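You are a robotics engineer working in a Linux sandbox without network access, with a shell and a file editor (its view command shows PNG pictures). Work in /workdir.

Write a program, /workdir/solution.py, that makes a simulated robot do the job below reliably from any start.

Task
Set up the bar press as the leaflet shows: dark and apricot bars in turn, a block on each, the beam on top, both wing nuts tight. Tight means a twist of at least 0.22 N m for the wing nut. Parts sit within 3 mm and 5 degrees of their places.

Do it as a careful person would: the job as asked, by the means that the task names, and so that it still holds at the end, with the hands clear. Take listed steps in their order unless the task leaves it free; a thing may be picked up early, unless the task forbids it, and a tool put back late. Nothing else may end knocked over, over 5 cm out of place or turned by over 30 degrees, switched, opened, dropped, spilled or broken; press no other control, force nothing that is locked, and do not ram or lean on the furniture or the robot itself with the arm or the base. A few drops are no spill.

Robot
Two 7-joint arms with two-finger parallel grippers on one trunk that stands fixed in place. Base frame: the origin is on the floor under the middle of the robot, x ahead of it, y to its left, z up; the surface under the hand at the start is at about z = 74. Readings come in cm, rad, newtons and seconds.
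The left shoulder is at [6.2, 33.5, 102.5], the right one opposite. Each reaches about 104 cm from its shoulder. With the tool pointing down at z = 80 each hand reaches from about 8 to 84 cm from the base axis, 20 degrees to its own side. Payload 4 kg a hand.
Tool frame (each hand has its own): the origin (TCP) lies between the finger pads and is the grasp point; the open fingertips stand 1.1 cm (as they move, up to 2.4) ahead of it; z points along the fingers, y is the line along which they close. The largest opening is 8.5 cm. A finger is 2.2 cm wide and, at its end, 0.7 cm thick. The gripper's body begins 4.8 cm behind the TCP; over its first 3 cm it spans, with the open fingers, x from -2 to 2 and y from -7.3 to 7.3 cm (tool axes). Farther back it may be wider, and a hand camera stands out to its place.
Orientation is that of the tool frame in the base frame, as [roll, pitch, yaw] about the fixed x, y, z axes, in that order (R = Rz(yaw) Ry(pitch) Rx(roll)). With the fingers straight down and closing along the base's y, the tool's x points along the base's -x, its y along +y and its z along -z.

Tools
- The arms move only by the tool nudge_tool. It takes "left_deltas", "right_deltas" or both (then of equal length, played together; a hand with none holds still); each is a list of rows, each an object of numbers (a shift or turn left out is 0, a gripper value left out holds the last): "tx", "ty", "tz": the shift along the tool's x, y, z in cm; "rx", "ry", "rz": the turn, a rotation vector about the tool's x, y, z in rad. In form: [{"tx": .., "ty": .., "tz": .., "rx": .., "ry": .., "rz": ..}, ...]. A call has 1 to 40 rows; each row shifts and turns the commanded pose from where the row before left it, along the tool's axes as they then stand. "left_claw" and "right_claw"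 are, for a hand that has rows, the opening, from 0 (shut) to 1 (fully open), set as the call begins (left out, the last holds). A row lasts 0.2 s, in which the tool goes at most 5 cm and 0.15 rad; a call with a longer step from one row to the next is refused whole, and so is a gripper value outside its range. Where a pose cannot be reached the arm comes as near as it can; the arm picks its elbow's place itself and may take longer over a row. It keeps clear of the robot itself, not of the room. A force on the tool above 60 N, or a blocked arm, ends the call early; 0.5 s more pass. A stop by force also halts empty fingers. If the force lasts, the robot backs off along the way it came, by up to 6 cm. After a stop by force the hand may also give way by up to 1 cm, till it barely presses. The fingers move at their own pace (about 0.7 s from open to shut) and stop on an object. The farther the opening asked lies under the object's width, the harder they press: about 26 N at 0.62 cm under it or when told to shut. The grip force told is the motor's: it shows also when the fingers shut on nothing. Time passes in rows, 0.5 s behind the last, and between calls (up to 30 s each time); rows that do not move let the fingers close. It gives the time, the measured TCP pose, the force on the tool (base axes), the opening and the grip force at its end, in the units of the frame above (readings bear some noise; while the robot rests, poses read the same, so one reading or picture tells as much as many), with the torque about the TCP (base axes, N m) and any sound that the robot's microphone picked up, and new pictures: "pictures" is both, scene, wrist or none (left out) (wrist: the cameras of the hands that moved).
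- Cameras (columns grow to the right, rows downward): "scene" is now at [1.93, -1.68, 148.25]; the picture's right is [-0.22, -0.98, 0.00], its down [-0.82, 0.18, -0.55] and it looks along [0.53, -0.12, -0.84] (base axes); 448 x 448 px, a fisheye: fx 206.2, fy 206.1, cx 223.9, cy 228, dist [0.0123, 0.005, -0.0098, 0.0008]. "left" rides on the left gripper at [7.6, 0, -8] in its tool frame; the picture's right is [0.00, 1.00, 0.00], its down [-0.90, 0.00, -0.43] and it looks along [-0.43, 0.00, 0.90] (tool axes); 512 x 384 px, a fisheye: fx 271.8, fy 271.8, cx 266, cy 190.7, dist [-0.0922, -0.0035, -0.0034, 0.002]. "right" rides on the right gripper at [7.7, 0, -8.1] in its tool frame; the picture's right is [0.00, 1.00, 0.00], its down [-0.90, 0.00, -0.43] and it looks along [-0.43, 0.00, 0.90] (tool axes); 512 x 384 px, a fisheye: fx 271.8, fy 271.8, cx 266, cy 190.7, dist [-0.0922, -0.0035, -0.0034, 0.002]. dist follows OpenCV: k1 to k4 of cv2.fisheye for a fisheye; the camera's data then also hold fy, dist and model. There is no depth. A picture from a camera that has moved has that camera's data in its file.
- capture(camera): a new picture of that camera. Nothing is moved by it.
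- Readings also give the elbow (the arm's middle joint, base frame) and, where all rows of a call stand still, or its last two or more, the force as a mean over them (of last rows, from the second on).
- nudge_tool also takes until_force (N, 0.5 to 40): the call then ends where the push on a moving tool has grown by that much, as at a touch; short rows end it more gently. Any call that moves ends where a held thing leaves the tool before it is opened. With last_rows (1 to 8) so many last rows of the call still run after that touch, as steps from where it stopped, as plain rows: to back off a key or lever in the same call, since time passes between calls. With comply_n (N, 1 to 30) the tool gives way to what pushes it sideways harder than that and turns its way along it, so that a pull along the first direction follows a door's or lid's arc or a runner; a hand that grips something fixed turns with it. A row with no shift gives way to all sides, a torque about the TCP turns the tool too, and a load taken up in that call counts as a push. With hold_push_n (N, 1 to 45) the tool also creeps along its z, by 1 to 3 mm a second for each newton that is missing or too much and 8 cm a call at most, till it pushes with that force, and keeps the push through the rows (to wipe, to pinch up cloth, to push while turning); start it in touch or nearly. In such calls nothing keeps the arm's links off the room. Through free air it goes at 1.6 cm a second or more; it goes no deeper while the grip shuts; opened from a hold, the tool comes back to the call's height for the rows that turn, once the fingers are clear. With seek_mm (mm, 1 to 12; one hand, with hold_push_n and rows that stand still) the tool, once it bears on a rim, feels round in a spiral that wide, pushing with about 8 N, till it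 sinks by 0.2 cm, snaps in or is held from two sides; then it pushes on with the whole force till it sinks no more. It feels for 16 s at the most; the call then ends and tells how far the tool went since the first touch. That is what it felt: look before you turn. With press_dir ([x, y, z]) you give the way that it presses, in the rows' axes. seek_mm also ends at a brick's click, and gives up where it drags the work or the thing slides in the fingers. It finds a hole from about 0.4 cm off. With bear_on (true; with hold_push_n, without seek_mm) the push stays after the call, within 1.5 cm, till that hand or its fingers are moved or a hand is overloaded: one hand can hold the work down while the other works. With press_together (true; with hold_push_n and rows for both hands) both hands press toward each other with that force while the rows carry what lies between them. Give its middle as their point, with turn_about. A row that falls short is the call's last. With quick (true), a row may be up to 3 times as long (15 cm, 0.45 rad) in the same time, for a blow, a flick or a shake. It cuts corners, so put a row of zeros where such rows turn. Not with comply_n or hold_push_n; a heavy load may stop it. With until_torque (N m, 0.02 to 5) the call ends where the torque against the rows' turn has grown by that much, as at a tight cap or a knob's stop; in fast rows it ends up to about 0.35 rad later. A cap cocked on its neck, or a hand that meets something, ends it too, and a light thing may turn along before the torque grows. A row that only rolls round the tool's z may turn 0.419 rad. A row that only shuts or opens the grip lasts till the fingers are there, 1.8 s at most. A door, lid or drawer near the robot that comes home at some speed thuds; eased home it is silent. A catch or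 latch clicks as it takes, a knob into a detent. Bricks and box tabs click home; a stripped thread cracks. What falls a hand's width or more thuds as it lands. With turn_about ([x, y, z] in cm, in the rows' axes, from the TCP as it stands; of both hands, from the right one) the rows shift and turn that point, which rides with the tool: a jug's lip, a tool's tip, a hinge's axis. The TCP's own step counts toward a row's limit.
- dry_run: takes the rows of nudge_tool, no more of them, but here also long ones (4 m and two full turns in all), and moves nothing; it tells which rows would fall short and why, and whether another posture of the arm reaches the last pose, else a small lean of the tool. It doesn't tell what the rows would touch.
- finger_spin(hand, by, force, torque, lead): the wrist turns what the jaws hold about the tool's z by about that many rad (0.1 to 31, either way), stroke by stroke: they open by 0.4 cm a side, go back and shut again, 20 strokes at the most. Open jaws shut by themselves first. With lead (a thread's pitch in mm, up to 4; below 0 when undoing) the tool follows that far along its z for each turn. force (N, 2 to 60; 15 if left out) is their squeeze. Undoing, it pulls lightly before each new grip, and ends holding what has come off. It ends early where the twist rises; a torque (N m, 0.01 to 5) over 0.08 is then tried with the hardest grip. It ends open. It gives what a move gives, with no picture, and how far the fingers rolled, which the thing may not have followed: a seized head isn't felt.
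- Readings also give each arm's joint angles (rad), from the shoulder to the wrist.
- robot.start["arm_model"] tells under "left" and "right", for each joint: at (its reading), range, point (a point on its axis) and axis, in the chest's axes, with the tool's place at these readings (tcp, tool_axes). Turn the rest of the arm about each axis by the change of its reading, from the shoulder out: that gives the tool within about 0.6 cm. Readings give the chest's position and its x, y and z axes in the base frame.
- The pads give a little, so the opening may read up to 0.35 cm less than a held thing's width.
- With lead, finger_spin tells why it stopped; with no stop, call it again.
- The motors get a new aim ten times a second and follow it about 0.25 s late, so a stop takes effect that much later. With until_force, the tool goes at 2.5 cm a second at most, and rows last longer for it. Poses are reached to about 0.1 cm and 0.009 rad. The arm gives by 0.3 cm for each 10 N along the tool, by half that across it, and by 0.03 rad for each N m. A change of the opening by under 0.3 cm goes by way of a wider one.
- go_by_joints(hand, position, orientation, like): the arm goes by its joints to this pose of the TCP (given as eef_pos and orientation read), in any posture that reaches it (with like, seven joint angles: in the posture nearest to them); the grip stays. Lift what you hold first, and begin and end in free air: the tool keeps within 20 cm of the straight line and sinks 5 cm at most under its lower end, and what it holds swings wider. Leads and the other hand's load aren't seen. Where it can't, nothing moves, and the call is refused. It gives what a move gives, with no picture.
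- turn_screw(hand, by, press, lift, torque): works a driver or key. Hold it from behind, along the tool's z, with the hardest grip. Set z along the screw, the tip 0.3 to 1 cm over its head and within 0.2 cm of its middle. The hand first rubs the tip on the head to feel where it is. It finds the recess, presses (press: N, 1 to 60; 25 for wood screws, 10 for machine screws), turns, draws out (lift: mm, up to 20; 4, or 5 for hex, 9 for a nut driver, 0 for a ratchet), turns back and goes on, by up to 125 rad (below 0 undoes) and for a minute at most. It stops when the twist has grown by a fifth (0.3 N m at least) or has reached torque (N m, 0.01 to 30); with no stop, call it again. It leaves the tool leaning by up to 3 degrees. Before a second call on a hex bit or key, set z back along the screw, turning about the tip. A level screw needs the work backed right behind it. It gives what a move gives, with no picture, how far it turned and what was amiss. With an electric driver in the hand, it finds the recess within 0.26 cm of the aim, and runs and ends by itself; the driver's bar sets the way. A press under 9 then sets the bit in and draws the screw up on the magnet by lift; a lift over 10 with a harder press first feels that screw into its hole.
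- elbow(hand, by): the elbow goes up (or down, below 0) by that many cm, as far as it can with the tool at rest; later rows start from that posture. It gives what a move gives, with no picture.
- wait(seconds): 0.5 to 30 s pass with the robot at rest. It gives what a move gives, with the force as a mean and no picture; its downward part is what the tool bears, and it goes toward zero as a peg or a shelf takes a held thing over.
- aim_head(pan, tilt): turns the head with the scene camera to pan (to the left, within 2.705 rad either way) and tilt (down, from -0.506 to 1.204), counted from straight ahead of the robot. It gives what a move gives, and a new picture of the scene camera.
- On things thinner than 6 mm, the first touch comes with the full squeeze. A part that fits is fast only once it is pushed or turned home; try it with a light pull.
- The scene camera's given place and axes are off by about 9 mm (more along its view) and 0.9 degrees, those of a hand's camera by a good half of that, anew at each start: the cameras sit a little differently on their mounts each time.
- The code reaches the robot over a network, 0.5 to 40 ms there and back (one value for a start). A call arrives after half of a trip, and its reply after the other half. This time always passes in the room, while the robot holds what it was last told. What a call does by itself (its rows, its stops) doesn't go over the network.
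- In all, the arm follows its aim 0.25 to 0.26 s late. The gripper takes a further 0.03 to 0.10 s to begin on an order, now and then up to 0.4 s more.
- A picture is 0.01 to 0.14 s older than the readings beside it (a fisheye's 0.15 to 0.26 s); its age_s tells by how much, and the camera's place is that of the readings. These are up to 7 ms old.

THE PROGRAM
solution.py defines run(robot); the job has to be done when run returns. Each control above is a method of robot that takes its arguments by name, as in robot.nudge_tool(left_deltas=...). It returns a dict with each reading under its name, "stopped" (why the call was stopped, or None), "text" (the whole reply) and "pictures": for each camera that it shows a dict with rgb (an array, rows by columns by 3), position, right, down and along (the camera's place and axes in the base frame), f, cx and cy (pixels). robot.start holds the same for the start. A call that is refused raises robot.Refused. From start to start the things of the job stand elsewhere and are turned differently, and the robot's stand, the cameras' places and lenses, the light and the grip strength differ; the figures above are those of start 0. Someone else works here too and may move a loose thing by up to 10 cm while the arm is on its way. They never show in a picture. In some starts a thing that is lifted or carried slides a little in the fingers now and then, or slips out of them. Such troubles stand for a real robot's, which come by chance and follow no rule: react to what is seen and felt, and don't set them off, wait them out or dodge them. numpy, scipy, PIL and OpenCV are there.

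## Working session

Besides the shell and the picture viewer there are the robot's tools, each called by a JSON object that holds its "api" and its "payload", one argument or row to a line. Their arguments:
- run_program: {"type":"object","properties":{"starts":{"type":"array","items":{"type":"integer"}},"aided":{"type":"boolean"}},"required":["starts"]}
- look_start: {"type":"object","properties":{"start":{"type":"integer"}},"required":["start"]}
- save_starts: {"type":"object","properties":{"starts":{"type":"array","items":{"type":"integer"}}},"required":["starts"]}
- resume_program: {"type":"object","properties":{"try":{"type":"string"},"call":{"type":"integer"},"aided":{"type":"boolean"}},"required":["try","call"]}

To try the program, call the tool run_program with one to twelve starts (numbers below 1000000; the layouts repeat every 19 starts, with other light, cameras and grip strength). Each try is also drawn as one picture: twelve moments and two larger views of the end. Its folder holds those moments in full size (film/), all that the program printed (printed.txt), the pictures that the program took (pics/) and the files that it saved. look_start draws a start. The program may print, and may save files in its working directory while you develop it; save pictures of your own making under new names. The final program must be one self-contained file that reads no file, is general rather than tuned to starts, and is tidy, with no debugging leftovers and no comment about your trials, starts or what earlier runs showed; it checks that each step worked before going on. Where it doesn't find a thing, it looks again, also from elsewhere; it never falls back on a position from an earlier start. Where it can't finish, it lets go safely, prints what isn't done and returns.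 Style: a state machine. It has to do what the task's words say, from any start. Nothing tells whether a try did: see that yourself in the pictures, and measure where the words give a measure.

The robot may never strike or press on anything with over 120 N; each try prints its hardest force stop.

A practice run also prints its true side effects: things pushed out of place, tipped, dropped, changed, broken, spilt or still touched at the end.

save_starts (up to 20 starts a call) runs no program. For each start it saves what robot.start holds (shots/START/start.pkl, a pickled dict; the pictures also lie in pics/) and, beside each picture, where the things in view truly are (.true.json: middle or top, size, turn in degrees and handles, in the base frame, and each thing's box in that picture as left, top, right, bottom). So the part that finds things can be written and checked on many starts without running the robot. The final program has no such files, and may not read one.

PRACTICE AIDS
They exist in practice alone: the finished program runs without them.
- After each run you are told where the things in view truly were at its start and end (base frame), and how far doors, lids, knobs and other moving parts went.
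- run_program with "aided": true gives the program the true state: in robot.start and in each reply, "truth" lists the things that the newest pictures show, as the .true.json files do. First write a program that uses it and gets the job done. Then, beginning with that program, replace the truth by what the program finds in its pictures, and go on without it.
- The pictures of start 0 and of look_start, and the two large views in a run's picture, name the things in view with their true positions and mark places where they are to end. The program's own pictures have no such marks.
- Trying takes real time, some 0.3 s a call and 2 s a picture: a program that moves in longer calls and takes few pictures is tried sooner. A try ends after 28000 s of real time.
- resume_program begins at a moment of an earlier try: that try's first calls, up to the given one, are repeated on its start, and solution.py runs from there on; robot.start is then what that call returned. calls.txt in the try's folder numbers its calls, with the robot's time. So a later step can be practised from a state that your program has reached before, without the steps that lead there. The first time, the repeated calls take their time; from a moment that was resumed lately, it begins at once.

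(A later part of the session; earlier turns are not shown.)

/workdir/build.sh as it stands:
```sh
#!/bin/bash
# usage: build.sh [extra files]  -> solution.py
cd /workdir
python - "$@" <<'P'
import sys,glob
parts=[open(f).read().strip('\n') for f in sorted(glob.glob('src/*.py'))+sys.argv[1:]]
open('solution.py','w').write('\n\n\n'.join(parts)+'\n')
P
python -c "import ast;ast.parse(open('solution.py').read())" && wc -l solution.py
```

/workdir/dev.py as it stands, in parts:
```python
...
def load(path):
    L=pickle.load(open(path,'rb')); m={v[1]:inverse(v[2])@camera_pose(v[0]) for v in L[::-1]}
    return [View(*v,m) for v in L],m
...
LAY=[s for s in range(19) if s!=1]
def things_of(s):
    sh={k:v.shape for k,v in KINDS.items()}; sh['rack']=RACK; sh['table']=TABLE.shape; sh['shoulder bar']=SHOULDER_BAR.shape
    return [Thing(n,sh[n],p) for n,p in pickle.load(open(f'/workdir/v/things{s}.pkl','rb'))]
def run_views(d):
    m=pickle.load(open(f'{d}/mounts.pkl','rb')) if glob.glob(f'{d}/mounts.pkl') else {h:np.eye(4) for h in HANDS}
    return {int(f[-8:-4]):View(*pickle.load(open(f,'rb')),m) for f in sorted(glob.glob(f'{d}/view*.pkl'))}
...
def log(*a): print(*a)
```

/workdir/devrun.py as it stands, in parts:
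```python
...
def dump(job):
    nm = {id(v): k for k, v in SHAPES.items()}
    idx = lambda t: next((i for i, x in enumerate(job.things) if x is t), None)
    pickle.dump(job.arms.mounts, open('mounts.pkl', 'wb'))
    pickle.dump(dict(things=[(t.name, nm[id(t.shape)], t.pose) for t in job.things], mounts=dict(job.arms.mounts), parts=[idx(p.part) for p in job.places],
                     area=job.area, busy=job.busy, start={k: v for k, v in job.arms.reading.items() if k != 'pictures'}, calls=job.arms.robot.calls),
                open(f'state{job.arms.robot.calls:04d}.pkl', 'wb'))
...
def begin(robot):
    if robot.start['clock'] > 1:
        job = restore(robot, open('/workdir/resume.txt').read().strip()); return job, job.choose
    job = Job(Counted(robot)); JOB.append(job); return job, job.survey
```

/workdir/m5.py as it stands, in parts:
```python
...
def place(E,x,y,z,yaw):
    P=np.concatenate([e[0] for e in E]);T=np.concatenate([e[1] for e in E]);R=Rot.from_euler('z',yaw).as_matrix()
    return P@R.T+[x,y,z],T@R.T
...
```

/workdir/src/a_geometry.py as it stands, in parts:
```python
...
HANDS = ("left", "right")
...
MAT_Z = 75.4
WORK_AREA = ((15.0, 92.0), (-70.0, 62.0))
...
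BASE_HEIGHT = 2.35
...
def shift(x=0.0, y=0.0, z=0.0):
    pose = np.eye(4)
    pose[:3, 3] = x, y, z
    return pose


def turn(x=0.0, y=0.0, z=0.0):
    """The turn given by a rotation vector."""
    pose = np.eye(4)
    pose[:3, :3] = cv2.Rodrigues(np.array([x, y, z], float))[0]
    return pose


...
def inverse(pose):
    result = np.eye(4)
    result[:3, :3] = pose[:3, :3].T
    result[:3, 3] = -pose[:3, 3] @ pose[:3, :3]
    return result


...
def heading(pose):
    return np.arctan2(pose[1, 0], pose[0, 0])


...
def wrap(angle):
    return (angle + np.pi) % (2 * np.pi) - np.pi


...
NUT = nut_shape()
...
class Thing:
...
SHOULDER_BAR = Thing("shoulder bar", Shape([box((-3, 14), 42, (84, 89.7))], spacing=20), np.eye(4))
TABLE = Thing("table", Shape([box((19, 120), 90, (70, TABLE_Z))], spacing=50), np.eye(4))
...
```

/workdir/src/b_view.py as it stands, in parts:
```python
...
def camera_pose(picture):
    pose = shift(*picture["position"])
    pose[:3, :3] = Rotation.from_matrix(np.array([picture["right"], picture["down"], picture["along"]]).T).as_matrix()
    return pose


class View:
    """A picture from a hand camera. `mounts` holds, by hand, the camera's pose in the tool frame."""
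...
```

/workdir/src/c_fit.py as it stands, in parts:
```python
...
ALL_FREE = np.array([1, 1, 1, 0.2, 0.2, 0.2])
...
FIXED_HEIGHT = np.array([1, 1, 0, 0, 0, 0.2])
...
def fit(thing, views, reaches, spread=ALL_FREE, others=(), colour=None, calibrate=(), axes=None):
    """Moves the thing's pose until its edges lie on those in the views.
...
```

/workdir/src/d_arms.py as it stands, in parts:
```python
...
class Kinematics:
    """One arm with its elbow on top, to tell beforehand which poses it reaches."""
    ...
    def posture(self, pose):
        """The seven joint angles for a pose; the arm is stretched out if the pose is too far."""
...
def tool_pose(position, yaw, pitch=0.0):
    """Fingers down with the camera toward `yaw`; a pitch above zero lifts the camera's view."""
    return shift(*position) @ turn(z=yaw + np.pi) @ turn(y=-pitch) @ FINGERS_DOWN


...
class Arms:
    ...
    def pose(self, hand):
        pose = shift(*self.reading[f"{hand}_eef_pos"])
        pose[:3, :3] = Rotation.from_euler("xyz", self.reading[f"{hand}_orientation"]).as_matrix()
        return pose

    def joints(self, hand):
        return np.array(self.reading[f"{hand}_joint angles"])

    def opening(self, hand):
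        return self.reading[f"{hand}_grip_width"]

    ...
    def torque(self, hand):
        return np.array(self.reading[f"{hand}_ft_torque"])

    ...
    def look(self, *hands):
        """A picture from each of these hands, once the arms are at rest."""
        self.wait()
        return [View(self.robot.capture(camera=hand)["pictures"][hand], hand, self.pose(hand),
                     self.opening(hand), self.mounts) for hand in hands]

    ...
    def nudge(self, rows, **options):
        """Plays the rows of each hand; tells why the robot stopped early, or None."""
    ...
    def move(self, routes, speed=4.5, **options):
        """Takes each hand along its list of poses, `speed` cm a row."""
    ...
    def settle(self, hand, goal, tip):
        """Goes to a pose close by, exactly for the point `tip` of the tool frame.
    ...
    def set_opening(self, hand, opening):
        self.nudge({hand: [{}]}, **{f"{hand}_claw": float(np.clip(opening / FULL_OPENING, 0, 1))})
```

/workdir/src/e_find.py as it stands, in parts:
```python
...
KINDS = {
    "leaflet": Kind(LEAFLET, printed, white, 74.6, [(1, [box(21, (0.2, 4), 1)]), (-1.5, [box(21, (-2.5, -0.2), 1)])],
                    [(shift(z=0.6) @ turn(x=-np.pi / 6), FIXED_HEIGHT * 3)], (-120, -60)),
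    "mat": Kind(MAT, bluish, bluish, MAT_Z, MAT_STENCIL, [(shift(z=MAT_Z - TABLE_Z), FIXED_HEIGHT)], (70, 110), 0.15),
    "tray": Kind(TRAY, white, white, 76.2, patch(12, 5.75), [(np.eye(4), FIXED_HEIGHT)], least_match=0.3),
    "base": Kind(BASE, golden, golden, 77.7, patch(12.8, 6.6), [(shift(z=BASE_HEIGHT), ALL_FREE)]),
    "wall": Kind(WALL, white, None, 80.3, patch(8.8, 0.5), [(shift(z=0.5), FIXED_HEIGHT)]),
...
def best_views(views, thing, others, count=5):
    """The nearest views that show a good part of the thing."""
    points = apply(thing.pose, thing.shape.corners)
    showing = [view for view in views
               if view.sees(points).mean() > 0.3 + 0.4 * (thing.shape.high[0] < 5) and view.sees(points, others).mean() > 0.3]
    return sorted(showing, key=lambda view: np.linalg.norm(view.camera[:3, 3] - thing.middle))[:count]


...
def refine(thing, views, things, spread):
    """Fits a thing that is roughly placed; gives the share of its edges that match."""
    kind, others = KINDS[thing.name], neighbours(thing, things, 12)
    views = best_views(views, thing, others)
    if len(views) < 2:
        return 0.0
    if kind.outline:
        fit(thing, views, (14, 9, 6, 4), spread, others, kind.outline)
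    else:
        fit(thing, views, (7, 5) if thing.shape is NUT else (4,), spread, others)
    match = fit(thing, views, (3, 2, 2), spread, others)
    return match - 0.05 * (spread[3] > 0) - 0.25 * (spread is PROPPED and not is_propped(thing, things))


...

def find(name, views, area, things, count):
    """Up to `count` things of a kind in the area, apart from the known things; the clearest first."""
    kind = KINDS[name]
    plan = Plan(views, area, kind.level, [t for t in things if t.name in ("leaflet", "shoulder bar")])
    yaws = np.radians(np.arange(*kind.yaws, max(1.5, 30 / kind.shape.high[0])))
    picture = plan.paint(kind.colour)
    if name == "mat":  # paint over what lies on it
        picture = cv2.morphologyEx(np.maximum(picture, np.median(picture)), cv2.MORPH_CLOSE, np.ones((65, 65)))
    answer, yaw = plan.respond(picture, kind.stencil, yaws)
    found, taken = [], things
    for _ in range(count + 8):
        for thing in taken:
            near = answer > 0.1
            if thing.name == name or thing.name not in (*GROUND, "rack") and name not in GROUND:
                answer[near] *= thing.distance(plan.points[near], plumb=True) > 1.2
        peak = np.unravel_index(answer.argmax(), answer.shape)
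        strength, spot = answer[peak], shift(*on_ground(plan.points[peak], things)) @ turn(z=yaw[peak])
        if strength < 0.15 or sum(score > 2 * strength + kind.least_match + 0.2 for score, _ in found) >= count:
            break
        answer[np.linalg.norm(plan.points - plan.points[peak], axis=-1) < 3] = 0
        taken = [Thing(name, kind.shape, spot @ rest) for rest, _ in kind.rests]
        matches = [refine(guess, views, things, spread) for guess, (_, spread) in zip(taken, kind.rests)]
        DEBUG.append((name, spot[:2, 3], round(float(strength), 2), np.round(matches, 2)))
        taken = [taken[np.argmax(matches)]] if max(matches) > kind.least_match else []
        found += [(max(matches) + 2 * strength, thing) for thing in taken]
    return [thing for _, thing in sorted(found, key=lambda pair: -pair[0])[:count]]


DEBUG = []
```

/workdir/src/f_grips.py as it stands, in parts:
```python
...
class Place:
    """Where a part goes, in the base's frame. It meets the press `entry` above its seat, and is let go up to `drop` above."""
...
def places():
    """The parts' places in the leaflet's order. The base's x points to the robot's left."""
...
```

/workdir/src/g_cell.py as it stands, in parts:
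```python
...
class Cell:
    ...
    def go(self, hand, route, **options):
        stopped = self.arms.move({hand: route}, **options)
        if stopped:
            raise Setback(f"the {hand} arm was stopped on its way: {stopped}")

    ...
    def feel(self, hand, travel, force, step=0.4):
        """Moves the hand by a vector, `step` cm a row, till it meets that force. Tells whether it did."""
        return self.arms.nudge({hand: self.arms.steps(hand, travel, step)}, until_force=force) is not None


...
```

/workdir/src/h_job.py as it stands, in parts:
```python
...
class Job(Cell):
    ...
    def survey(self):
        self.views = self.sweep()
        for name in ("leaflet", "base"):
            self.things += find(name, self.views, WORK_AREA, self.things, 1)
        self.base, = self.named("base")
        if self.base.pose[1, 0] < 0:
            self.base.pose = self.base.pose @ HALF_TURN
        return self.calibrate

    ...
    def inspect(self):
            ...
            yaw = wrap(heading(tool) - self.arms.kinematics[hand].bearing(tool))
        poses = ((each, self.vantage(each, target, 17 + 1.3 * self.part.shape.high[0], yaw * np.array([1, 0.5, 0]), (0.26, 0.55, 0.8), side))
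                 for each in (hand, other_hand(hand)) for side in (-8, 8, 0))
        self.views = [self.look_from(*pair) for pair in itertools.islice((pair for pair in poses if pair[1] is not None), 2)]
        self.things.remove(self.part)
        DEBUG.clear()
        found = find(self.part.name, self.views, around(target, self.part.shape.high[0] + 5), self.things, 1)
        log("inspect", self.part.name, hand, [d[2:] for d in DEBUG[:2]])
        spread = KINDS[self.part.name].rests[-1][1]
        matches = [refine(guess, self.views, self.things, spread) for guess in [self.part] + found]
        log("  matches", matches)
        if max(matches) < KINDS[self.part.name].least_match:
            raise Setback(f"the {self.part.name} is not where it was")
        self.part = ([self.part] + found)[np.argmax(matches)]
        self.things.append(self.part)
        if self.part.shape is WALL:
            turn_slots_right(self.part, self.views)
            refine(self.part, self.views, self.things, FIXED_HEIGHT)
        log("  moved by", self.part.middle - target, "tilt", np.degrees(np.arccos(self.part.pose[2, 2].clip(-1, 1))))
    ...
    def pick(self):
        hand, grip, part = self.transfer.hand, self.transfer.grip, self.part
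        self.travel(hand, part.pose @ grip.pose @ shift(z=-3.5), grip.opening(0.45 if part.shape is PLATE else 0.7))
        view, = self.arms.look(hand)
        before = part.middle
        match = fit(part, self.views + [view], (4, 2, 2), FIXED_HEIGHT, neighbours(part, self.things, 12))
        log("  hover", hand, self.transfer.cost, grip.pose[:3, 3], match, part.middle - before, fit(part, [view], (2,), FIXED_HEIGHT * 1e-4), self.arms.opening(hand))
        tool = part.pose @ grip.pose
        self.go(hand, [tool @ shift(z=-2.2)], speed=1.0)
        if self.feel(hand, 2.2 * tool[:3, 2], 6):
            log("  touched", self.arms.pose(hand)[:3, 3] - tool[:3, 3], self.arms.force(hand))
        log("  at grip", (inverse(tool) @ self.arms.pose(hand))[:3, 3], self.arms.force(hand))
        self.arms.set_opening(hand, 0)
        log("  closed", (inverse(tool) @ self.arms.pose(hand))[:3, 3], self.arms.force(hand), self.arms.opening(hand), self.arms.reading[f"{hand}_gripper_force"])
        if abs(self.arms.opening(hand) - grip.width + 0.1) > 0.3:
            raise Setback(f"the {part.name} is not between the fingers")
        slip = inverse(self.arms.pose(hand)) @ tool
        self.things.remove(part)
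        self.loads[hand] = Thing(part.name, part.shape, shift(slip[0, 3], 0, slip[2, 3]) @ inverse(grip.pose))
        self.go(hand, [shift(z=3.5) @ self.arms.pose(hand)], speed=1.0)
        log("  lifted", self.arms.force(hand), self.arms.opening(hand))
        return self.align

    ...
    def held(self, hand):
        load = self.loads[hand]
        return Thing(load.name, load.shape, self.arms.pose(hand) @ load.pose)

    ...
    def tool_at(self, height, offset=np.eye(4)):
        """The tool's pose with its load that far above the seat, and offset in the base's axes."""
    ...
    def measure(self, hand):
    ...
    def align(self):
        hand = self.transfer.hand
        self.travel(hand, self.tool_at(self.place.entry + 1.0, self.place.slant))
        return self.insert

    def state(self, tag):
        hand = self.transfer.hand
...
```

View /workdir/v/a.png

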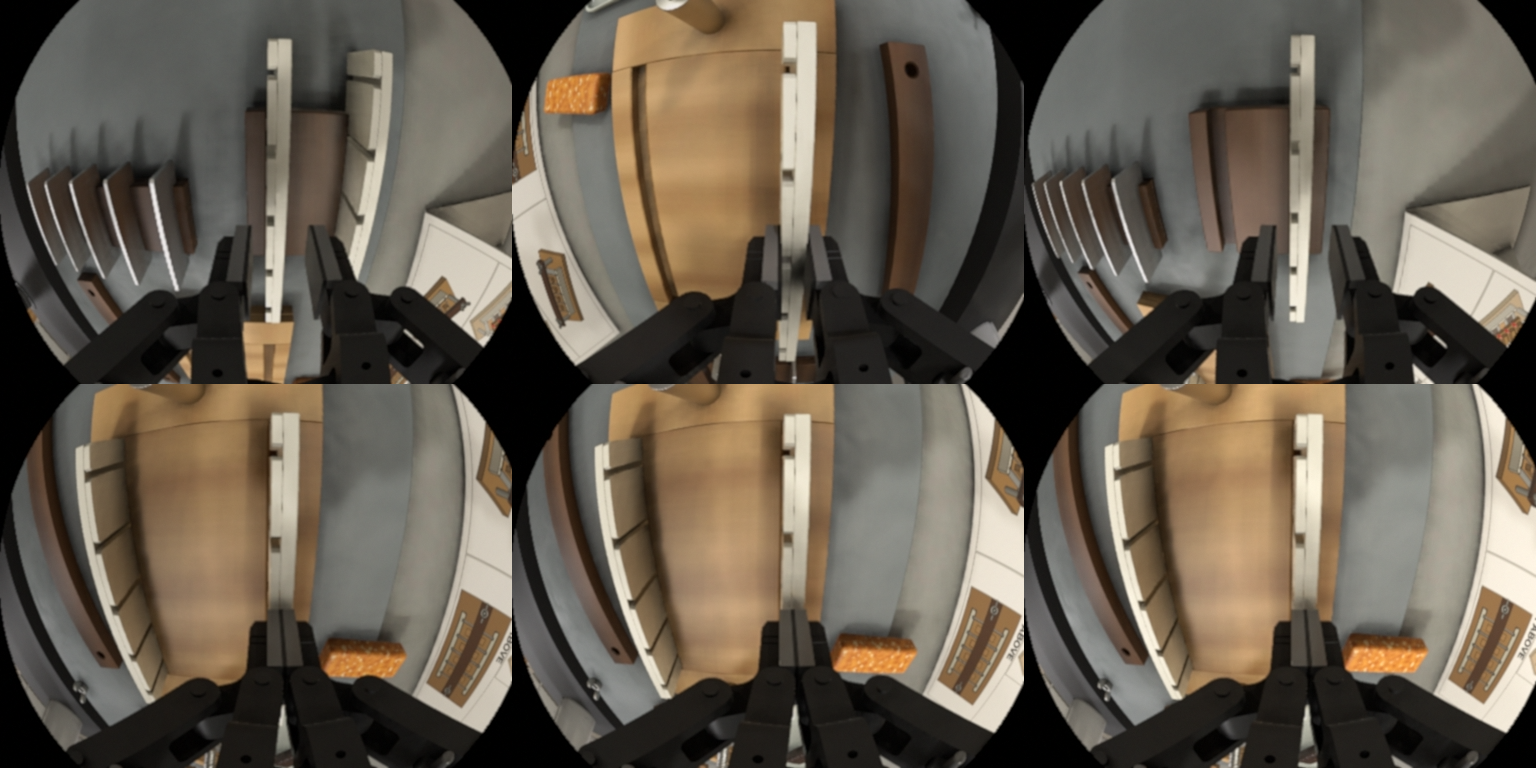

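```bash
cd /workdir; sed -n 72,90p runs/026_start6/calls.txt; ls runs/026_start6/film runs/026_start6/pics | head -60; cat > /tmp/a.py <<'E'
exec(open('/workdir/dev.py').read())
V=run_views('runs/026_start6')
for k in (53,81,104): print(k,V[k].opening,V[k].tool[:3,3])
E
OMP_NUM_THREADS=1 python /tmp/a.py; cat runs/026_start6/pics/*81*.json | head -50
```

```text
72 168.0 s nudge_tool
73 169.1 s wait
74 169.1 s capture
75 170.2 s nudge_tool
76 171.9 s nudge_tool
77 172.8 s nudge_tool
78 174.8 s nudge_tool
79 178.8 s nudge_tool
80 179.8 s wait
81 179.9 s capture
82 181.2 s nudge_tool
83 182.3 s nudge_tool
84 183.4 s nudge_tool
85 184.6 s nudge_tool
86 185.7 s nudge_tool
87 186.9 s nudge_tool
88 187.7 s nudge_tool
89 188.6 s nudge_tool
90 189.8 s nudge_tool
runs/026_start6/film:
00_0s.png
01_18s.png
02_40s.png
03_57s.png
04_71s.png
05_111s.png
06_129s.png
07_145s.png
08_168s.png
09_200s.png
10_223s.png
11_237s.png

runs/026_start6/pics:
000_left.json
000_left.png
000_right.json
000_right.png
000_scene.json
000_scene.png
006_left.json
006_left.png
007_right.json
007_right.png
010_left.json
010_left.png
011_right.json
011_right.png
015_left.json
015_left.png
016_right.json
016_right.png
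019_left.json
019_left.png
020_right.json
020_right.png
026_right.json
026_right.png
030_right.json
030_right.png
034_right.json
034_right.png
039_left.json
039_left.png
043_left.json
043_left.png
047_left.json
047_left.png
051_left.json
051_left.png
054_left.json
054_left.png
058_left.json
058_left.png
067_left.json
067_left.png
084_left.json
084_left.png
087_left.json
53 1.0 [41.8   2.58 83.95]
81 0.0 [50.6   2.57 84.07]
104 0.0 [50.56  2.6  84.63]cat: 'runs/026_start6/pics/*81*.json': No such file or directory
```

```bash
cd /workdir; cat > /tmp/a.py <<'E'
exec(open('/workdir/dev.py').read())
V=list(run_views('runs/026_start16').values())
L=[pickle.load(open(f,'rb')) for f in sorted(glob.glob('runs/026_start16/view*.pkl'))]
V[0].mounts.update({v[1]:inverse(v[2])@camera_pose(v[0]) for v in L[::-1]})
T=[TABLE,SHOULDER_BAR]
T+=find('leaflet',V,WORK_AREA,T,1); T+=find('base',V,WORK_AREA,T,1); print(DEBUG)
for s in LAY:
    L=pickle.load(open(sorted(glob.glob(f'/workdir/runs/00[89]_start{s}/views.pkl'))[-1],'rb'))
    m={v[1]:inverse(v[2])@camera_pose(v[0]) for v in L[::-1]}; V=[View(*v,m) for v in L[:8]]
    DEBUG.clear(); T=[TABLE,SHOULDER_BAR]
    T+=find('leaflet',V,WORK_AREA,T,1); T+=find('base',V,WORK_AREA,T,1); print(s,[(d[0][0],d[2],float(d[3][0])) for d in DEBUG])
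E
OMP_NUM_THREADS=1 python /tmp/a.py
```

```text
[('leaflet', array([38.12, -0.12]), 0.53, array([0.23])), ('leaflet', array([37.88, -3.88]), 0.51, array([0.13])), ('leaflet', array([ 47.62, -28.88]), 0.5, array([0.16])), ('leaflet', array([38.38,  2.88]), 0.5, array([0.17])), ('leaflet', array([39.62, 11.88]), 0.49, array([0.23])), ('leaflet', array([37.88, -6.88]), 0.48, array([0.16])), ('leaflet', array([67.62,  7.88]), 0.48, array([0.54])), ('leaflet', array([ 47.62, -25.88]), 0.48, array([0.18])), ('leaflet', array([39.62, 14.88]), 0.47, array([0.18])), ('base', array([46.38,  6.38]), 0.78, array([0.32])), ('base', array([46.38,  9.38]), 0.62, array([0.32])), ('base', array([46.62,  3.38]), 0.6, array([0.32])), ('base', array([46.38, 12.38]), 0.52, array([0.31])), ('base', array([46.62, -0.62]), 0.46, array([0.2])), ('base', array([46.38, 15.38]), 0.41, array([0.24])), ('base', array([49.62,  9.38]), 0.39, array([0.09])), ('base', array([52.12, -0.12]), 0.39, array([0.11])), ('base', array([43.38,  6.38]), 0.39, array([0.17]))]
0 [('l', 0.54, 0.46), ('l', 0.49, 0.18), ('l', 0.49, 0.47), ('b', 0.64, 0.69)]
2 [('l', 0.55, 0.95), ('b', 0.8, 0.7)]
3 [('l', 0.53, 0.2), ('l', 0.52, 0.23), ('l', 0.51, 0.21), ('l', 0.48, 0.22), ('l', 0.47, 0.19), ('l', 0.44, 0.34), ('l', 0.43, 0.15), ('l', 0.43, 0.24), ('l', 0.42, 0.21), ('b', 0.72, 0.34), ('b', 0.59, 0.35), ('b', 0.53, 0.35), ('b', 0.5, 0.39), ('b', 0.42, 0.28), ('b', 0.4, 0.31), ('b', 0.4, 0.31), ('b', 0.39, 0.34), ('b', 0.35, 0.14)]
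4 [('l', 0.69, 0.0), ('l', 0.66, 0.0), ('l', 0.62, 0.0), ('l', 0.61, 0.38), ('l', 0.57, 0.41), ('l', 0.55, 0.52), ('l', 0.53, 0.36), ('b', 0.66, 0.73)]
5 [('l', 0.61, 0.15), ('l', 0.58, 0.36), ('l', 0.58, 0.71), ('b', 0.8, 0.61)]
6 [('l', 0.57, 0.37), ('l', 0.56, 0.35), ('l', 0.52, 0.3), ('l', 0.52, 0.38), ('l', 0.48, 0.19), ('l', 0.48, 0.32), ('l', 0.48, 0.47), ('l', 0.47, 0.16), ('l', 0.45, 0.27), ('b', 0.82, 0.6)]
7 [('l', 0.68, 0.41), ('l', 0.64, 0.61), ('b', 0.8, 0.52)]
8 [('l', 0.58, 0.59), ('b', 0.76, 0.49)]
9 [('l', 0.43, 0.42), ('l', 0.42, 0.36), ('l', 0.39, 0.27), ('l', 0.37, 0.32), ('l', 0.37, 0.23), ('l', 0.36, 0.17), ('l', 0.36, 0.26), ('l', 0.34, 0.93), ('b', 0.84, 0.84)]
10 [('l', 0.51, 0.53), ('l', 0.48, 0.31), ('l', 0.46, 0.18), ('l', 0.46, 0.52), ('l', 0.45, 0.21), ('l', 0.45, 0.2), ('b', 0.85, 0.52)]
11 [('l', 0.55, 0.0), ('l', 0.51, 0.0), ('l', 0.51, 0.0), ('l', 0.47, 0.57), ('l', 0.47, 0.2), ('l', 0.46, 0.23), ('l', 0.46, 0.18), ('l', 0.45, 0.22), ('l', 0.45, 0.14), ('b', 0.84, 0.48)]
12 [('l', 0.63, 0.38), ('l', 0.61, 0.35), ('l', 0.6, 0.39), ('l', 0.56, 0.36), ('l', 0.54, 0.38), ('l', 0.51, 0.39), ('l', 0.49, 0.35), ('l', 0.49, 0.49), ('l', 0.46, 0.35), ('b', 0.67, 0.6)]
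13 [('l', 0.49, 0.0), ('l', 0.49, 0.26), ('l', 0.48, 0.23), ('l', 0.45, 0.3), ('l', 0.44, 0.29), ('l', 0.44, 0.78), ('b', 0.75, 0.62)]
14 [('l', 0.6, 0.5), ('l', 0.56, 0.5), ('l', 0.56, 0.53), ('l', 0.53, 0.16), ('b', 0.78, 0.55)]
15 [('l', 0.56, 0.28), ('l', 0.56, 0.1), ('l', 0.53, 0.19), ('l', 0.51, 0.23), ('l', 0.5, 0.26), ('l', 0.48, 0.25), ('l', 0.47, 0.22), ('l', 0.46, 0.43), ('l', 0.45, 0.25), ('b', 0.77, 0.31), ('b', 0.62, 0.28), ('b', 0.57, 0.24), ('b', 0.51, 0.24), ('b', 0.46, 0.2), ('b', 0.39, 0.22), ('b', 0.39, 0.24), ('b', 0.38, 0.22), ('b', 0.38, 0.15)]
16 [('l', 0.53, 0.26), ('l', 0.52, 0.17), ('l', 0.5, 0.13), ('l', 0.5, 0.25), ('l', 0.49, 0.24), ('l', 0.49, 0.17), ('l', 0.48, 0.56), ('l', 0.48, 0.15), ('l', 0.47, 0.18), ('b', 0.78, 0.31), ('b', 0.62, 0.31), ('b', 0.6, 0.32), ('b', 0.52, 0.31), ('b', 0.46, 0.2), ('b', 0.42, 0.27), ('b', 0.39, 0.08), ('b', 0.39, 0.2), ('b', 0.39, 0.09)]
17 [('l', 0.57, 0.46), ('l', 0.57, 0.43), ('l', 0.56, 0.45), ('l', 0.54, 0.24), ('l', 0.53, 0.28), ('l', 0.52, 0.72), ('b', 0.82, 0.3), ('b', 0.6, 0.3), ('b', 0.56, 0.23), ('b', 0.5, 0.28), ('b', 0.49, 0.15), ('b', 0.43, 0.19), ('b', 0.42, 0.23), ('b', 0.42, 0.2), ('b', 0.4, 0.19)]
18 [('l', 0.48, 0.31), ('l', 0.47, 0.28), ('l', 0.45, 0.35), ('l', 0.43, 0.22), ('l', 0.42, 0.33), ('l', 0.41, 0.3), ('l', 0.41, 0.22), ('l', 0.4, 0.17), ('l', 0.39, 0.24), ('b', 0.72, 0.54)]
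```

```bash
cd /workdir; cat > /tmp/a.py <<'E'
exec(open('/workdir/dev.py').read())
import sys
KINDS['base'].least_match=0.1
for s in map(int,sys.argv[1:]):
    L=pickle.load(open(sorted(glob.glob(f'/workdir/runs/00[89]_start{s}/views.pkl'))[-1],'rb'))
    m={v[1]:inverse(v[2])@camera_pose(v[0]) for v in L[::-1]}; V=[View(*v,m) for v in L[:8]]
    DEBUG.clear(); T=[TABLE,SHOULDER_BAR]
    b,=find('base',V,WORK_AREA,T,1); T.append(b)
    vs=best_views(V,b,[],12)
    b.pose=shift(*b.pose[:2,3],MAT_Z+BASE_HEIGHT)@turn(z=heading(b.pose))
    fit(b,vs,(20,14,10,6),FIXED_HEIGHT,colour=golden,calibrate=HANDS); mm=fit(b,vs,(4,3,2),FIXED_HEIGHT,calibrate=HANDS)
    lf=find('leaflet',V,WORK_AREA,T,1)
    old={t.name:t for t in things_of(s)}
    print(s,len(vs),round(mm,2),(b.pose-old['base'].pose)[:3,3],[(d[0][0],d[2],float(d[3][0])) for d in DEBUG], [(l.pose-old['leaflet'].pose)[:2,3] for l in lf],(old['leaflet'].pose-b.pose)[:2,3].round(),round(np.degrees(heading(old['leaflet'].pose))))
E
(OMP_NUM_THREADS=1 python /tmp/a.py 0 2 3 4 5 6 7 8 9 > /tmp/o1 2>&1 & OMP_NUM_THREADS=1 python /tmp/a.py 10 11 12 13 14 15 16 17 18 >/tmp/o2 2>&1; wait); cat /tmp/o1 /tmp/o2
```

```text
0 6 0.95 [-0.17 -0.3   0.06] [('b', 0.64, 0.69), ('l', 0.58, 0.86)] [array([-0.13, -0.28])] [18.  9.] -88
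2 6 0.91 [ 0.65  0.3  -0.06] [('b', 0.8, 0.7), ('l', 0.56, 0.99)] [array([0.62, 0.34])] [22.  9.] -95
3 7 0.92 [-0.26  0.91 -0.01] [('b', 0.72, 0.34), ('l', 0.51, 0.16), ('l', 0.5, 0.15), ('l', 0.5, 0.18), ('l', 0.47, 0.15), ('l', 0.45, 0.19), ('l', 0.44, 0.3), ('l', 0.42, 0.24), ('l', 0.41, 0.11), ('l', 0.41, 0.47)] [array([-8.05,  0.14])] [21.  9.] -93
4 7 0.96 [-0.35 -0.17 -0.07] [('b', 0.66, 0.73), ('l', 0.71, 0.0), ('l', 0.68, 0.72)] [array([ 0.11, -3.08])] [ 21. -15.] -82
5 8 0.92 [0.15 0.08 0.02] [('b', 0.8, 0.61), ('l', 0.62, 0.13), ('l', 0.6, 0.14), ('l', 0.59, 0.96)] [array([0.15, 0.07])] [25.  1.] -83
6 8 0.94 [-0.04 -0.6  -0.01] [('b', 0.82, 0.6), ('l', 0.57, 0.33), ('l', 0.56, 0.41), ('l', 0.53, 0.2), ('l', 0.52, 0.48), ('l', 0.51, 0.96)] [array([-0.02, -0.57])] [21.  1.] -84
7 7 0.9 [ 0.31  0.22 -0.1 ] [('b', 0.8, 0.52), ('l', 0.72, 0.0), ('l', 0.68, 0.69)] [array([ 1.21, -5.83])] [21.  4.] -82
8 8 0.96 [ 0.23  0.29 -0.04] [('b', 0.76, 0.49), ('l', 0.58, 0.87)] [array([0.23, 0.29])] [ 21. -11.] -90
9 7 0.94 [ 0.3   0.3  -0.04] [('b', 0.84, 0.84), ('l', 0.43, 0.37), ('l', 0.41, 0.31), ('l', 0.39, 0.35), ('l', 0.38, 0.47), ('l', 0.37, 0.18), ('l', 0.36, 0.44), ('l', 0.36, 0.4), ('l', 0.34, 0.17), ('l', 0.34, 0.98)] [array([0.29, 0.25])] [21.  2.] -84
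10 8 0.92 [ 0.47 -0.04  0.03] [('b', 0.85, 0.52), ('l', 0.54, 0.17), ('l', 0.53, 0.97)] [array([ 0.48, -0.05])] [21. -5.] -89
11 4 0.96 [-0.32  0.18 -0.04] [('b', 0.84, 0.48), ('l', 0.55, 0.0), ('l', 0.52, 0.0), ('l', 0.52, 0.0), ('l', 0.49, 0.14), ('l', 0.49, 0.22), ('l', 0.49, 0.15), ('l', 0.48, 0.15), ('l', 0.47, 0.69)] [array([-0.33,  7.25])] [20.  9.] -91
12 7 0.96 [-0.03  0.    0.06] [('b', 0.67, 0.6), ('l', 0.53, 0.29), ('l', 0.52, 0.85)] [array([-0.02,  0.06])] [19. -7.] -87
13 7 0.92 [-0.11 -0.21 -0.11] [('b', 0.75, 0.62), ('l', 0.52, 0.97)] [array([-0.16, -0.2 ])] [21. 11.] -83
14 8 0.92 [0.14 0.45 0.  ] [('b', 0.78, 0.55), ('l', 0.61, 0.97)] [array([0.17, 0.42])] [17.  3.] -87
15 8 0.95 [ 0.19  0.05 -0.09] [('b', 0.77, 0.31), ('l', 0.56, 0.15), ('l', 0.55, 0.1), ('l', 0.52, 0.22), ('l', 0.52, 0.21), ('l', 0.51, 0.21), ('l', 0.5, 0.19), ('l', 0.49, 0.21), ('l', 0.47, 0.96)] [array([0.2 , 0.04])] [21.  7.] -89
16 8 0.95 [-0.08  0.61 -0.06] [('b', 0.78, 0.31), ('l', 0.54, 0.4), ('l', 0.53, 0.1), ('l', 0.52, 0.15), ('l', 0.51, 0.24), ('l', 0.5, 0.0), ('l', 0.5, 0.98)] [array([-0.05,  0.55])] [21.  1.] -92
17 8 0.93 [ 0.06  0.14 -0.01] [('b', 0.82, 0.3), ('l', 0.58, 0.19), ('l', 0.57, 0.18), ('l', 0.57, 0.29), ('l', 0.54, 0.27), ('l', 0.53, 0.0), ('l', 0.53, 0.97)] [array([0.06, 0.15])] [22.  1.] -95
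18 6 0.94 [-0.1  -0.1  -0.14] [('b', 0.72, 0.54), ('l', 0.48, 0.95)] [array([-0.16, -0.08])] [21.  5.] -98
```

```bash
cd /workdir; python - <<'E'
p='src/e_find.py'; s=open(p).read()
s=s.replace("[(shift(z=BASE_HEIGHT), ALL_FREE)]),","[(shift(z=BASE_HEIGHT), FIXED_HEIGHT)], least_match=0.1),")
s=s.replace(''' * (spread[3] > 0) - 0.25''',''' * (spread[3] > 0) - 0.25''')
s=s.replace('''def find(name, views, area, things, count):
    """Up to `count` things of a kind in the area, apart from the known things; the clearest first."""''','''def find(name, views, area, things, count, expected=None):
    """Up to `count` things of a kind in the area, apart from the known things; the clearest first."""''')
s=s.replace('''    found, taken = [], things
''','''    found, taken = [], things
    if expected is not None:
        guess = Thing(name, kind.shape, expected)
        if (match := refine(guess, views, things, FIXED_HEIGHT)) > kind.least_match:
            found.append((match, guess))
''') if False else s
open(p,'w').write(s.replace(", count, expected=None):",", count):"))
p='src/h_job.py'; s=open(p).read()
a=s.index('        for name in ("leaflet", "base"):'); b=s.index('        return self.calibrate')
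s=s[:a]+'''        self.base, = find("base", self.views, WORK_AREA, self.things, 1)
        self.things.append(self.base)
        self.base.pose = shift(*self.base.pose[:2, 3], MAT_Z + BASE_HEIGHT) @ turn(z=heading(self.base.pose) % np.pi)
        views = best_views(self.views, self.base, [], 12)
        fit(self.base, views, (20, 14, 10, 6), FIXED_HEIGHT, colour=golden, calibrate=HANDS)
        fit(self.base, views, (4, 3, 2), FIXED_HEIGHT, calibrate=HANDS)
        self.things += find("leaflet", self.views, np.round(self.base.pose[:2, 3])[:, None] + ((6, 40), (-42, 42)), self.things, 1)
'''+s[b:]
a=s.index('        spread = KINDS[self.part.name].rests[-1][1]'); b=s.index('        log("  matches"')
s=s[:a]+'''        matches = [refine(guess, self.views, self.things, FIXED_HEIGHT) for guess in [self.part] + found]
'''+s[b:]
s=s.replace('''        return self.insert

    def state''','''        return self.start_nut if self.place.name == "nut" else self.insert

    def roll_room(self, hand):
        """How far the wrist can still roll clockwise, as seen from above."""
        return 2.95 + self.arms.kinematics[hand].sense * self.arms.joints(hand)[6]

    def rolls(self, angle, step=0.4):
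        count = int(np.ceil(abs(angle) / step))
        return [{"rz": angle / count}] * count

    def start_nut(self):
        hand, arms = self.transfer.hand, self.arms
        log("room", self.roll_room(hand), arms.joints(hand))
        arms.nudge({hand: self.rolls(self.roll_room(hand) - 5.7)})
        log("room", self.roll_room(hand), arms.joints(hand))
        self.transfer.goal = self.held(hand).pose
        self.measure(hand)
        arms.settle(hand, self.tool_at(0.4), self.loads[hand].pose[:3, 3])
        self.state("settled")
        self.feel(hand, (0, 0, -0.9), 2.5, 0.15)
        self.state("touched")
        arms.look(hand)
        for k in range(3):
            arms.nudge({hand: self.rolls(1.85, 0.25)}, hold_push_n=3, until_torque=0.15)
            self.transfer.goal = self.held(hand).pose
            self.state("turned"); log(arms.reading["text"][:150])
        top = arms.pose(hand)
        log("pull", self.feel(hand, (0, 0, 0.3), 3, 0.1), arms.pose(hand)[2, 3] - top[2, 3])
        arms.move({hand: [top]}, speed=0.3)
        for k in range(24):
            arms.set_opening(hand, 5.4)
            arms.nudge({hand: self.rolls(-np.pi)})
            if k % 4 == 0:
                arms.look(hand)
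            arms.set_opening(hand, 0)
            self.transfer.goal = self.held(hand).pose
            self.state("closed"); before = arms.pose(hand)
            stopped = arms.nudge({hand: self.rolls(np.pi, 0.3)}, hold_push_n=2, until_torque=0.15)
            self.transfer.goal = self.held(hand).pose
            self.state("turned"); log(arms.opening(hand), wrap(heading(before) - heading(arms.pose(hand))), stopped)
            if stopped:
                break
        for k in range(8):
            before = arms.pose(hand)
            stopped = arms.nudge({hand: self.rolls(0.05) + [{}] * 3})
            self.transfer.goal = self.held(hand).pose
            self.state("tighten"); log(arms.opening(hand), wrap(heading(before) - heading(arms.pose(hand))), stopped)
            if abs(arms.torque(hand)[2]) > 0.35:
                break
        return self.release

    def state''')
s=s.replace('''        tool = part.pose @ grip.pose
        self.go(hand, [tool @ shift(z=-2.2)], speed=1.0)
''','''        tool = part.pose @ grip.pose
        self.go(hand, [tool @ shift(z=-2.2)], speed=1.0)
        if part.shape is NUT:
            self.arms.settle(hand, tool @ shift(z=-2.2), np.zeros(3))
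''')
open(p,'w').write(s)
E
cat > ex8.py <<'E'
def run(robot):
    job, state = begin(robot)
    job.places = job.places[15:]
    job.places[0:0] = [Place("x", np.eye(4), 0), Place("x", np.eye(4), 0)]
    class Dummy:
        def __bool__(self): return False
    job.places[0].part = job.places[1].part = Dummy()
    try:
        while state:
            if state == job.choose:
                dump(job)
            state = state()
    except Setback as e:
        log('SETBACK', e); print('SETBACK', e)
E
./build.sh devrun.py ex8.py; python - <<'E'
exec(open('/workdir/dev.py').read())
s=pickle.load(open('/workdir/shots/0/start.pkl','rb'))
for h in HANDS:
    k=Kinematics(s,h); p=tool_pose((50,0,85),0); print(h,k.sense,k.posture(p)[6],k.posture(p@turn(z=0.2))[6])
E
```

```text
1367 solution.py
left -1.0 -0.6432101573903799 -0.44321015739037983
right 1.0 -0.6440102737187343 -0.8440102737187342
```

{"api": "run_program", "payload": {
  "starts": [13,16],
  "aided": true
}}

```text
start 13: the program ran to its end; ended at 448 s after 222 calls; force stops 0; side effects: none; picture: runs/027_start13/film.png
truly, at the start (base frame, cm): press base middle [56.8, 1.0, 80.7], turned -90.0 degrees; side wall middle [61.4, 26.0, 78.1], turned -90.0 degrees; side wall middle [66.2, 26.0, 78.1], turned -90.0 degrees; cross plate middle [41.0, 23.5, 77.6], turned -90.0 degrees; cross plate middle [44.4, 23.5, 77.6], turned -90.0 degrees; cross plate middle [47.8, 23.5, 77.6], turned -90.0 degrees; cross plate middle [51.2, 23.5, 77.6], turned -90.0 degrees; cross plate middle [54.6, 23.5, 77.6], turned -90.0 degrees; dark bar middle [74.8, -28.6, 75.0], turned 68.0 degrees; press block middle [51.8, -23.4, 77.2], turned -141.0 degrees; apricot bar middle [62.7, -26.1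, 76.8], turned -113.0 degrees; press block middle [40.6, -17.4, 77.2], turned 163.0 degrees; dark bar middle [50.9, -33.5, 76.4], turned -113.0 degrees; press block middle [40.2, -32.7, 77.2], turned 77.0 degrees; apricot bar middle [67.3, -43.2, 75.9], turned -160.0 degrees; press block middle [54.1, -43.7, 75.8], turned -99.0 degrees
truly, at the end (base frame, cm): press base middle [56.7, 1.0, 80.7], turned -91.0 degrees; side wall middle [61.4, 26.0, 78.1], turned -90.0 degrees; side wall middle [66.2, 26.0, 78.1], turned -90.0 degrees; cross plate middle [41.0, 23.5, 77.6], turned -90.0 degrees; cross plate middle [44.4, 23.5, 77.6], turned -90.0 degrees; cross plate middle [47.8, 23.5, 77.6], turned -90.0 degrees; cross plate middle [51.2, 23.5, 77.6], turned -90.0 degrees; cross plate middle [54.6, 23.5, 77.6], turned -90.0 degrees; dark bar middle [74.8, -28.6, 75.0], turned 68.0 degrees; press block middle [51.8, -23.4, 77.2], turned -141.0 degrees; apricot bar middle [62.7, -26.1, 76.8], turned -113.0 degrees; press block middle [40.6, -17.4, 77.2], turned 163.0 degrees; dark bar middle [50.9, -33.5, 76.4], turned -113.0 degrees; press block middle [40.2, -32.7, 77.2], turned 77.0 degrees; apricot bar middle [67.3, -43.2, 75.9], turned -160.0 degrees; press block middle [54.1, -43.7, 75.8], turned -99.0 degrees

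start 16: the program ran to its end; ended at 178 s after 85 calls; force stops 0; side effects: none; picture: runs/027_start16/film.png
truly, at the start (base frame, cm): press base middle [46.8, 6.0, 80.7], turned -90.0 degrees; side wall middle [51.4, 31.0, 78.1], turned -90.0 degrees; side wall middle [56.2, 31.0, 78.1], turned -90.0 degrees; cross plate middle [31.0, 28.5, 77.6], turned -90.0 degrees; cross plate middle [34.4, 28.5, 77.6], turned -90.0 degrees; cross plate middle [37.8, 28.5, 77.6], turned -90.0 degrees; cross plate middle [41.2, 28.5, 77.6], turned -90.0 degrees; cross plate middle [44.6, 28.5, 77.6], turned -90.0 degrees; dark bar middle [59.9, 12.2, 76.4], turned 131.0 degrees; press block middle [40.8, -12.5, 77.2], turned -90.0 degrees; apricot bar middle [58.3, 2.3, 76.4], turned 177.0 degrees; press block middle [40.8, -18.5, 77.2], turned -90.0 degrees; dark bar middle [64.3, -24.3, 75.0], turned 33.0 degrees; press block middle [40.8, -24.5, 77.2], turned -90.0 degrees; apricot bar middle [34.0, -39.7, 75.0], turned 85.0 degrees; press block middle [26.5, -13.3, 77.2], turned -15.0 degrees
truly, at the end (base frame, cm): press base middle [46.8, 6.0, 80.7], turned -90.0 degrees; side wall middle [51.4, 31.0, 78.1], turned -90.0 degrees; side wall middle [56.2, 31.0, 78.1], turned -90.0 degrees; cross plate middle [31.0, 28.5, 77.6], turned -90.0 degrees; cross plate middle [34.4, 28.5, 77.6], turned -90.0 degrees; cross plate middle [37.8, 28.5, 77.6], turned -90.0 degrees; cross plate middle [41.2, 28.5, 77.6], turned -90.0 degrees; cross plate middle [44.6, 28.5, 77.6], turned -90.0 degrees; dark bar middle [59.9, 12.2, 76.4], turned 131.0 degrees; press block middle [40.8, -12.5, 77.2], turned -90.0 degrees; apricot bar middle [58.3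, 2.3, 76.4], turned 177.0 degrees; press block middle [40.8, -18.5, 77.2], turned -90.0 degrees; dark bar middle [64.3, -24.3, 75.0], turned 33.0 degrees; press block middle [40.8, -24.5, 77.2], turned -90.0 degrees; apricot bar middle [34.0, -39.7, 75.0], turned 85.0 degrees; press block middle [26.5, -13.3, 77.2], turned -15.0 degrees
SETBACK the nut is not between the fingers
```

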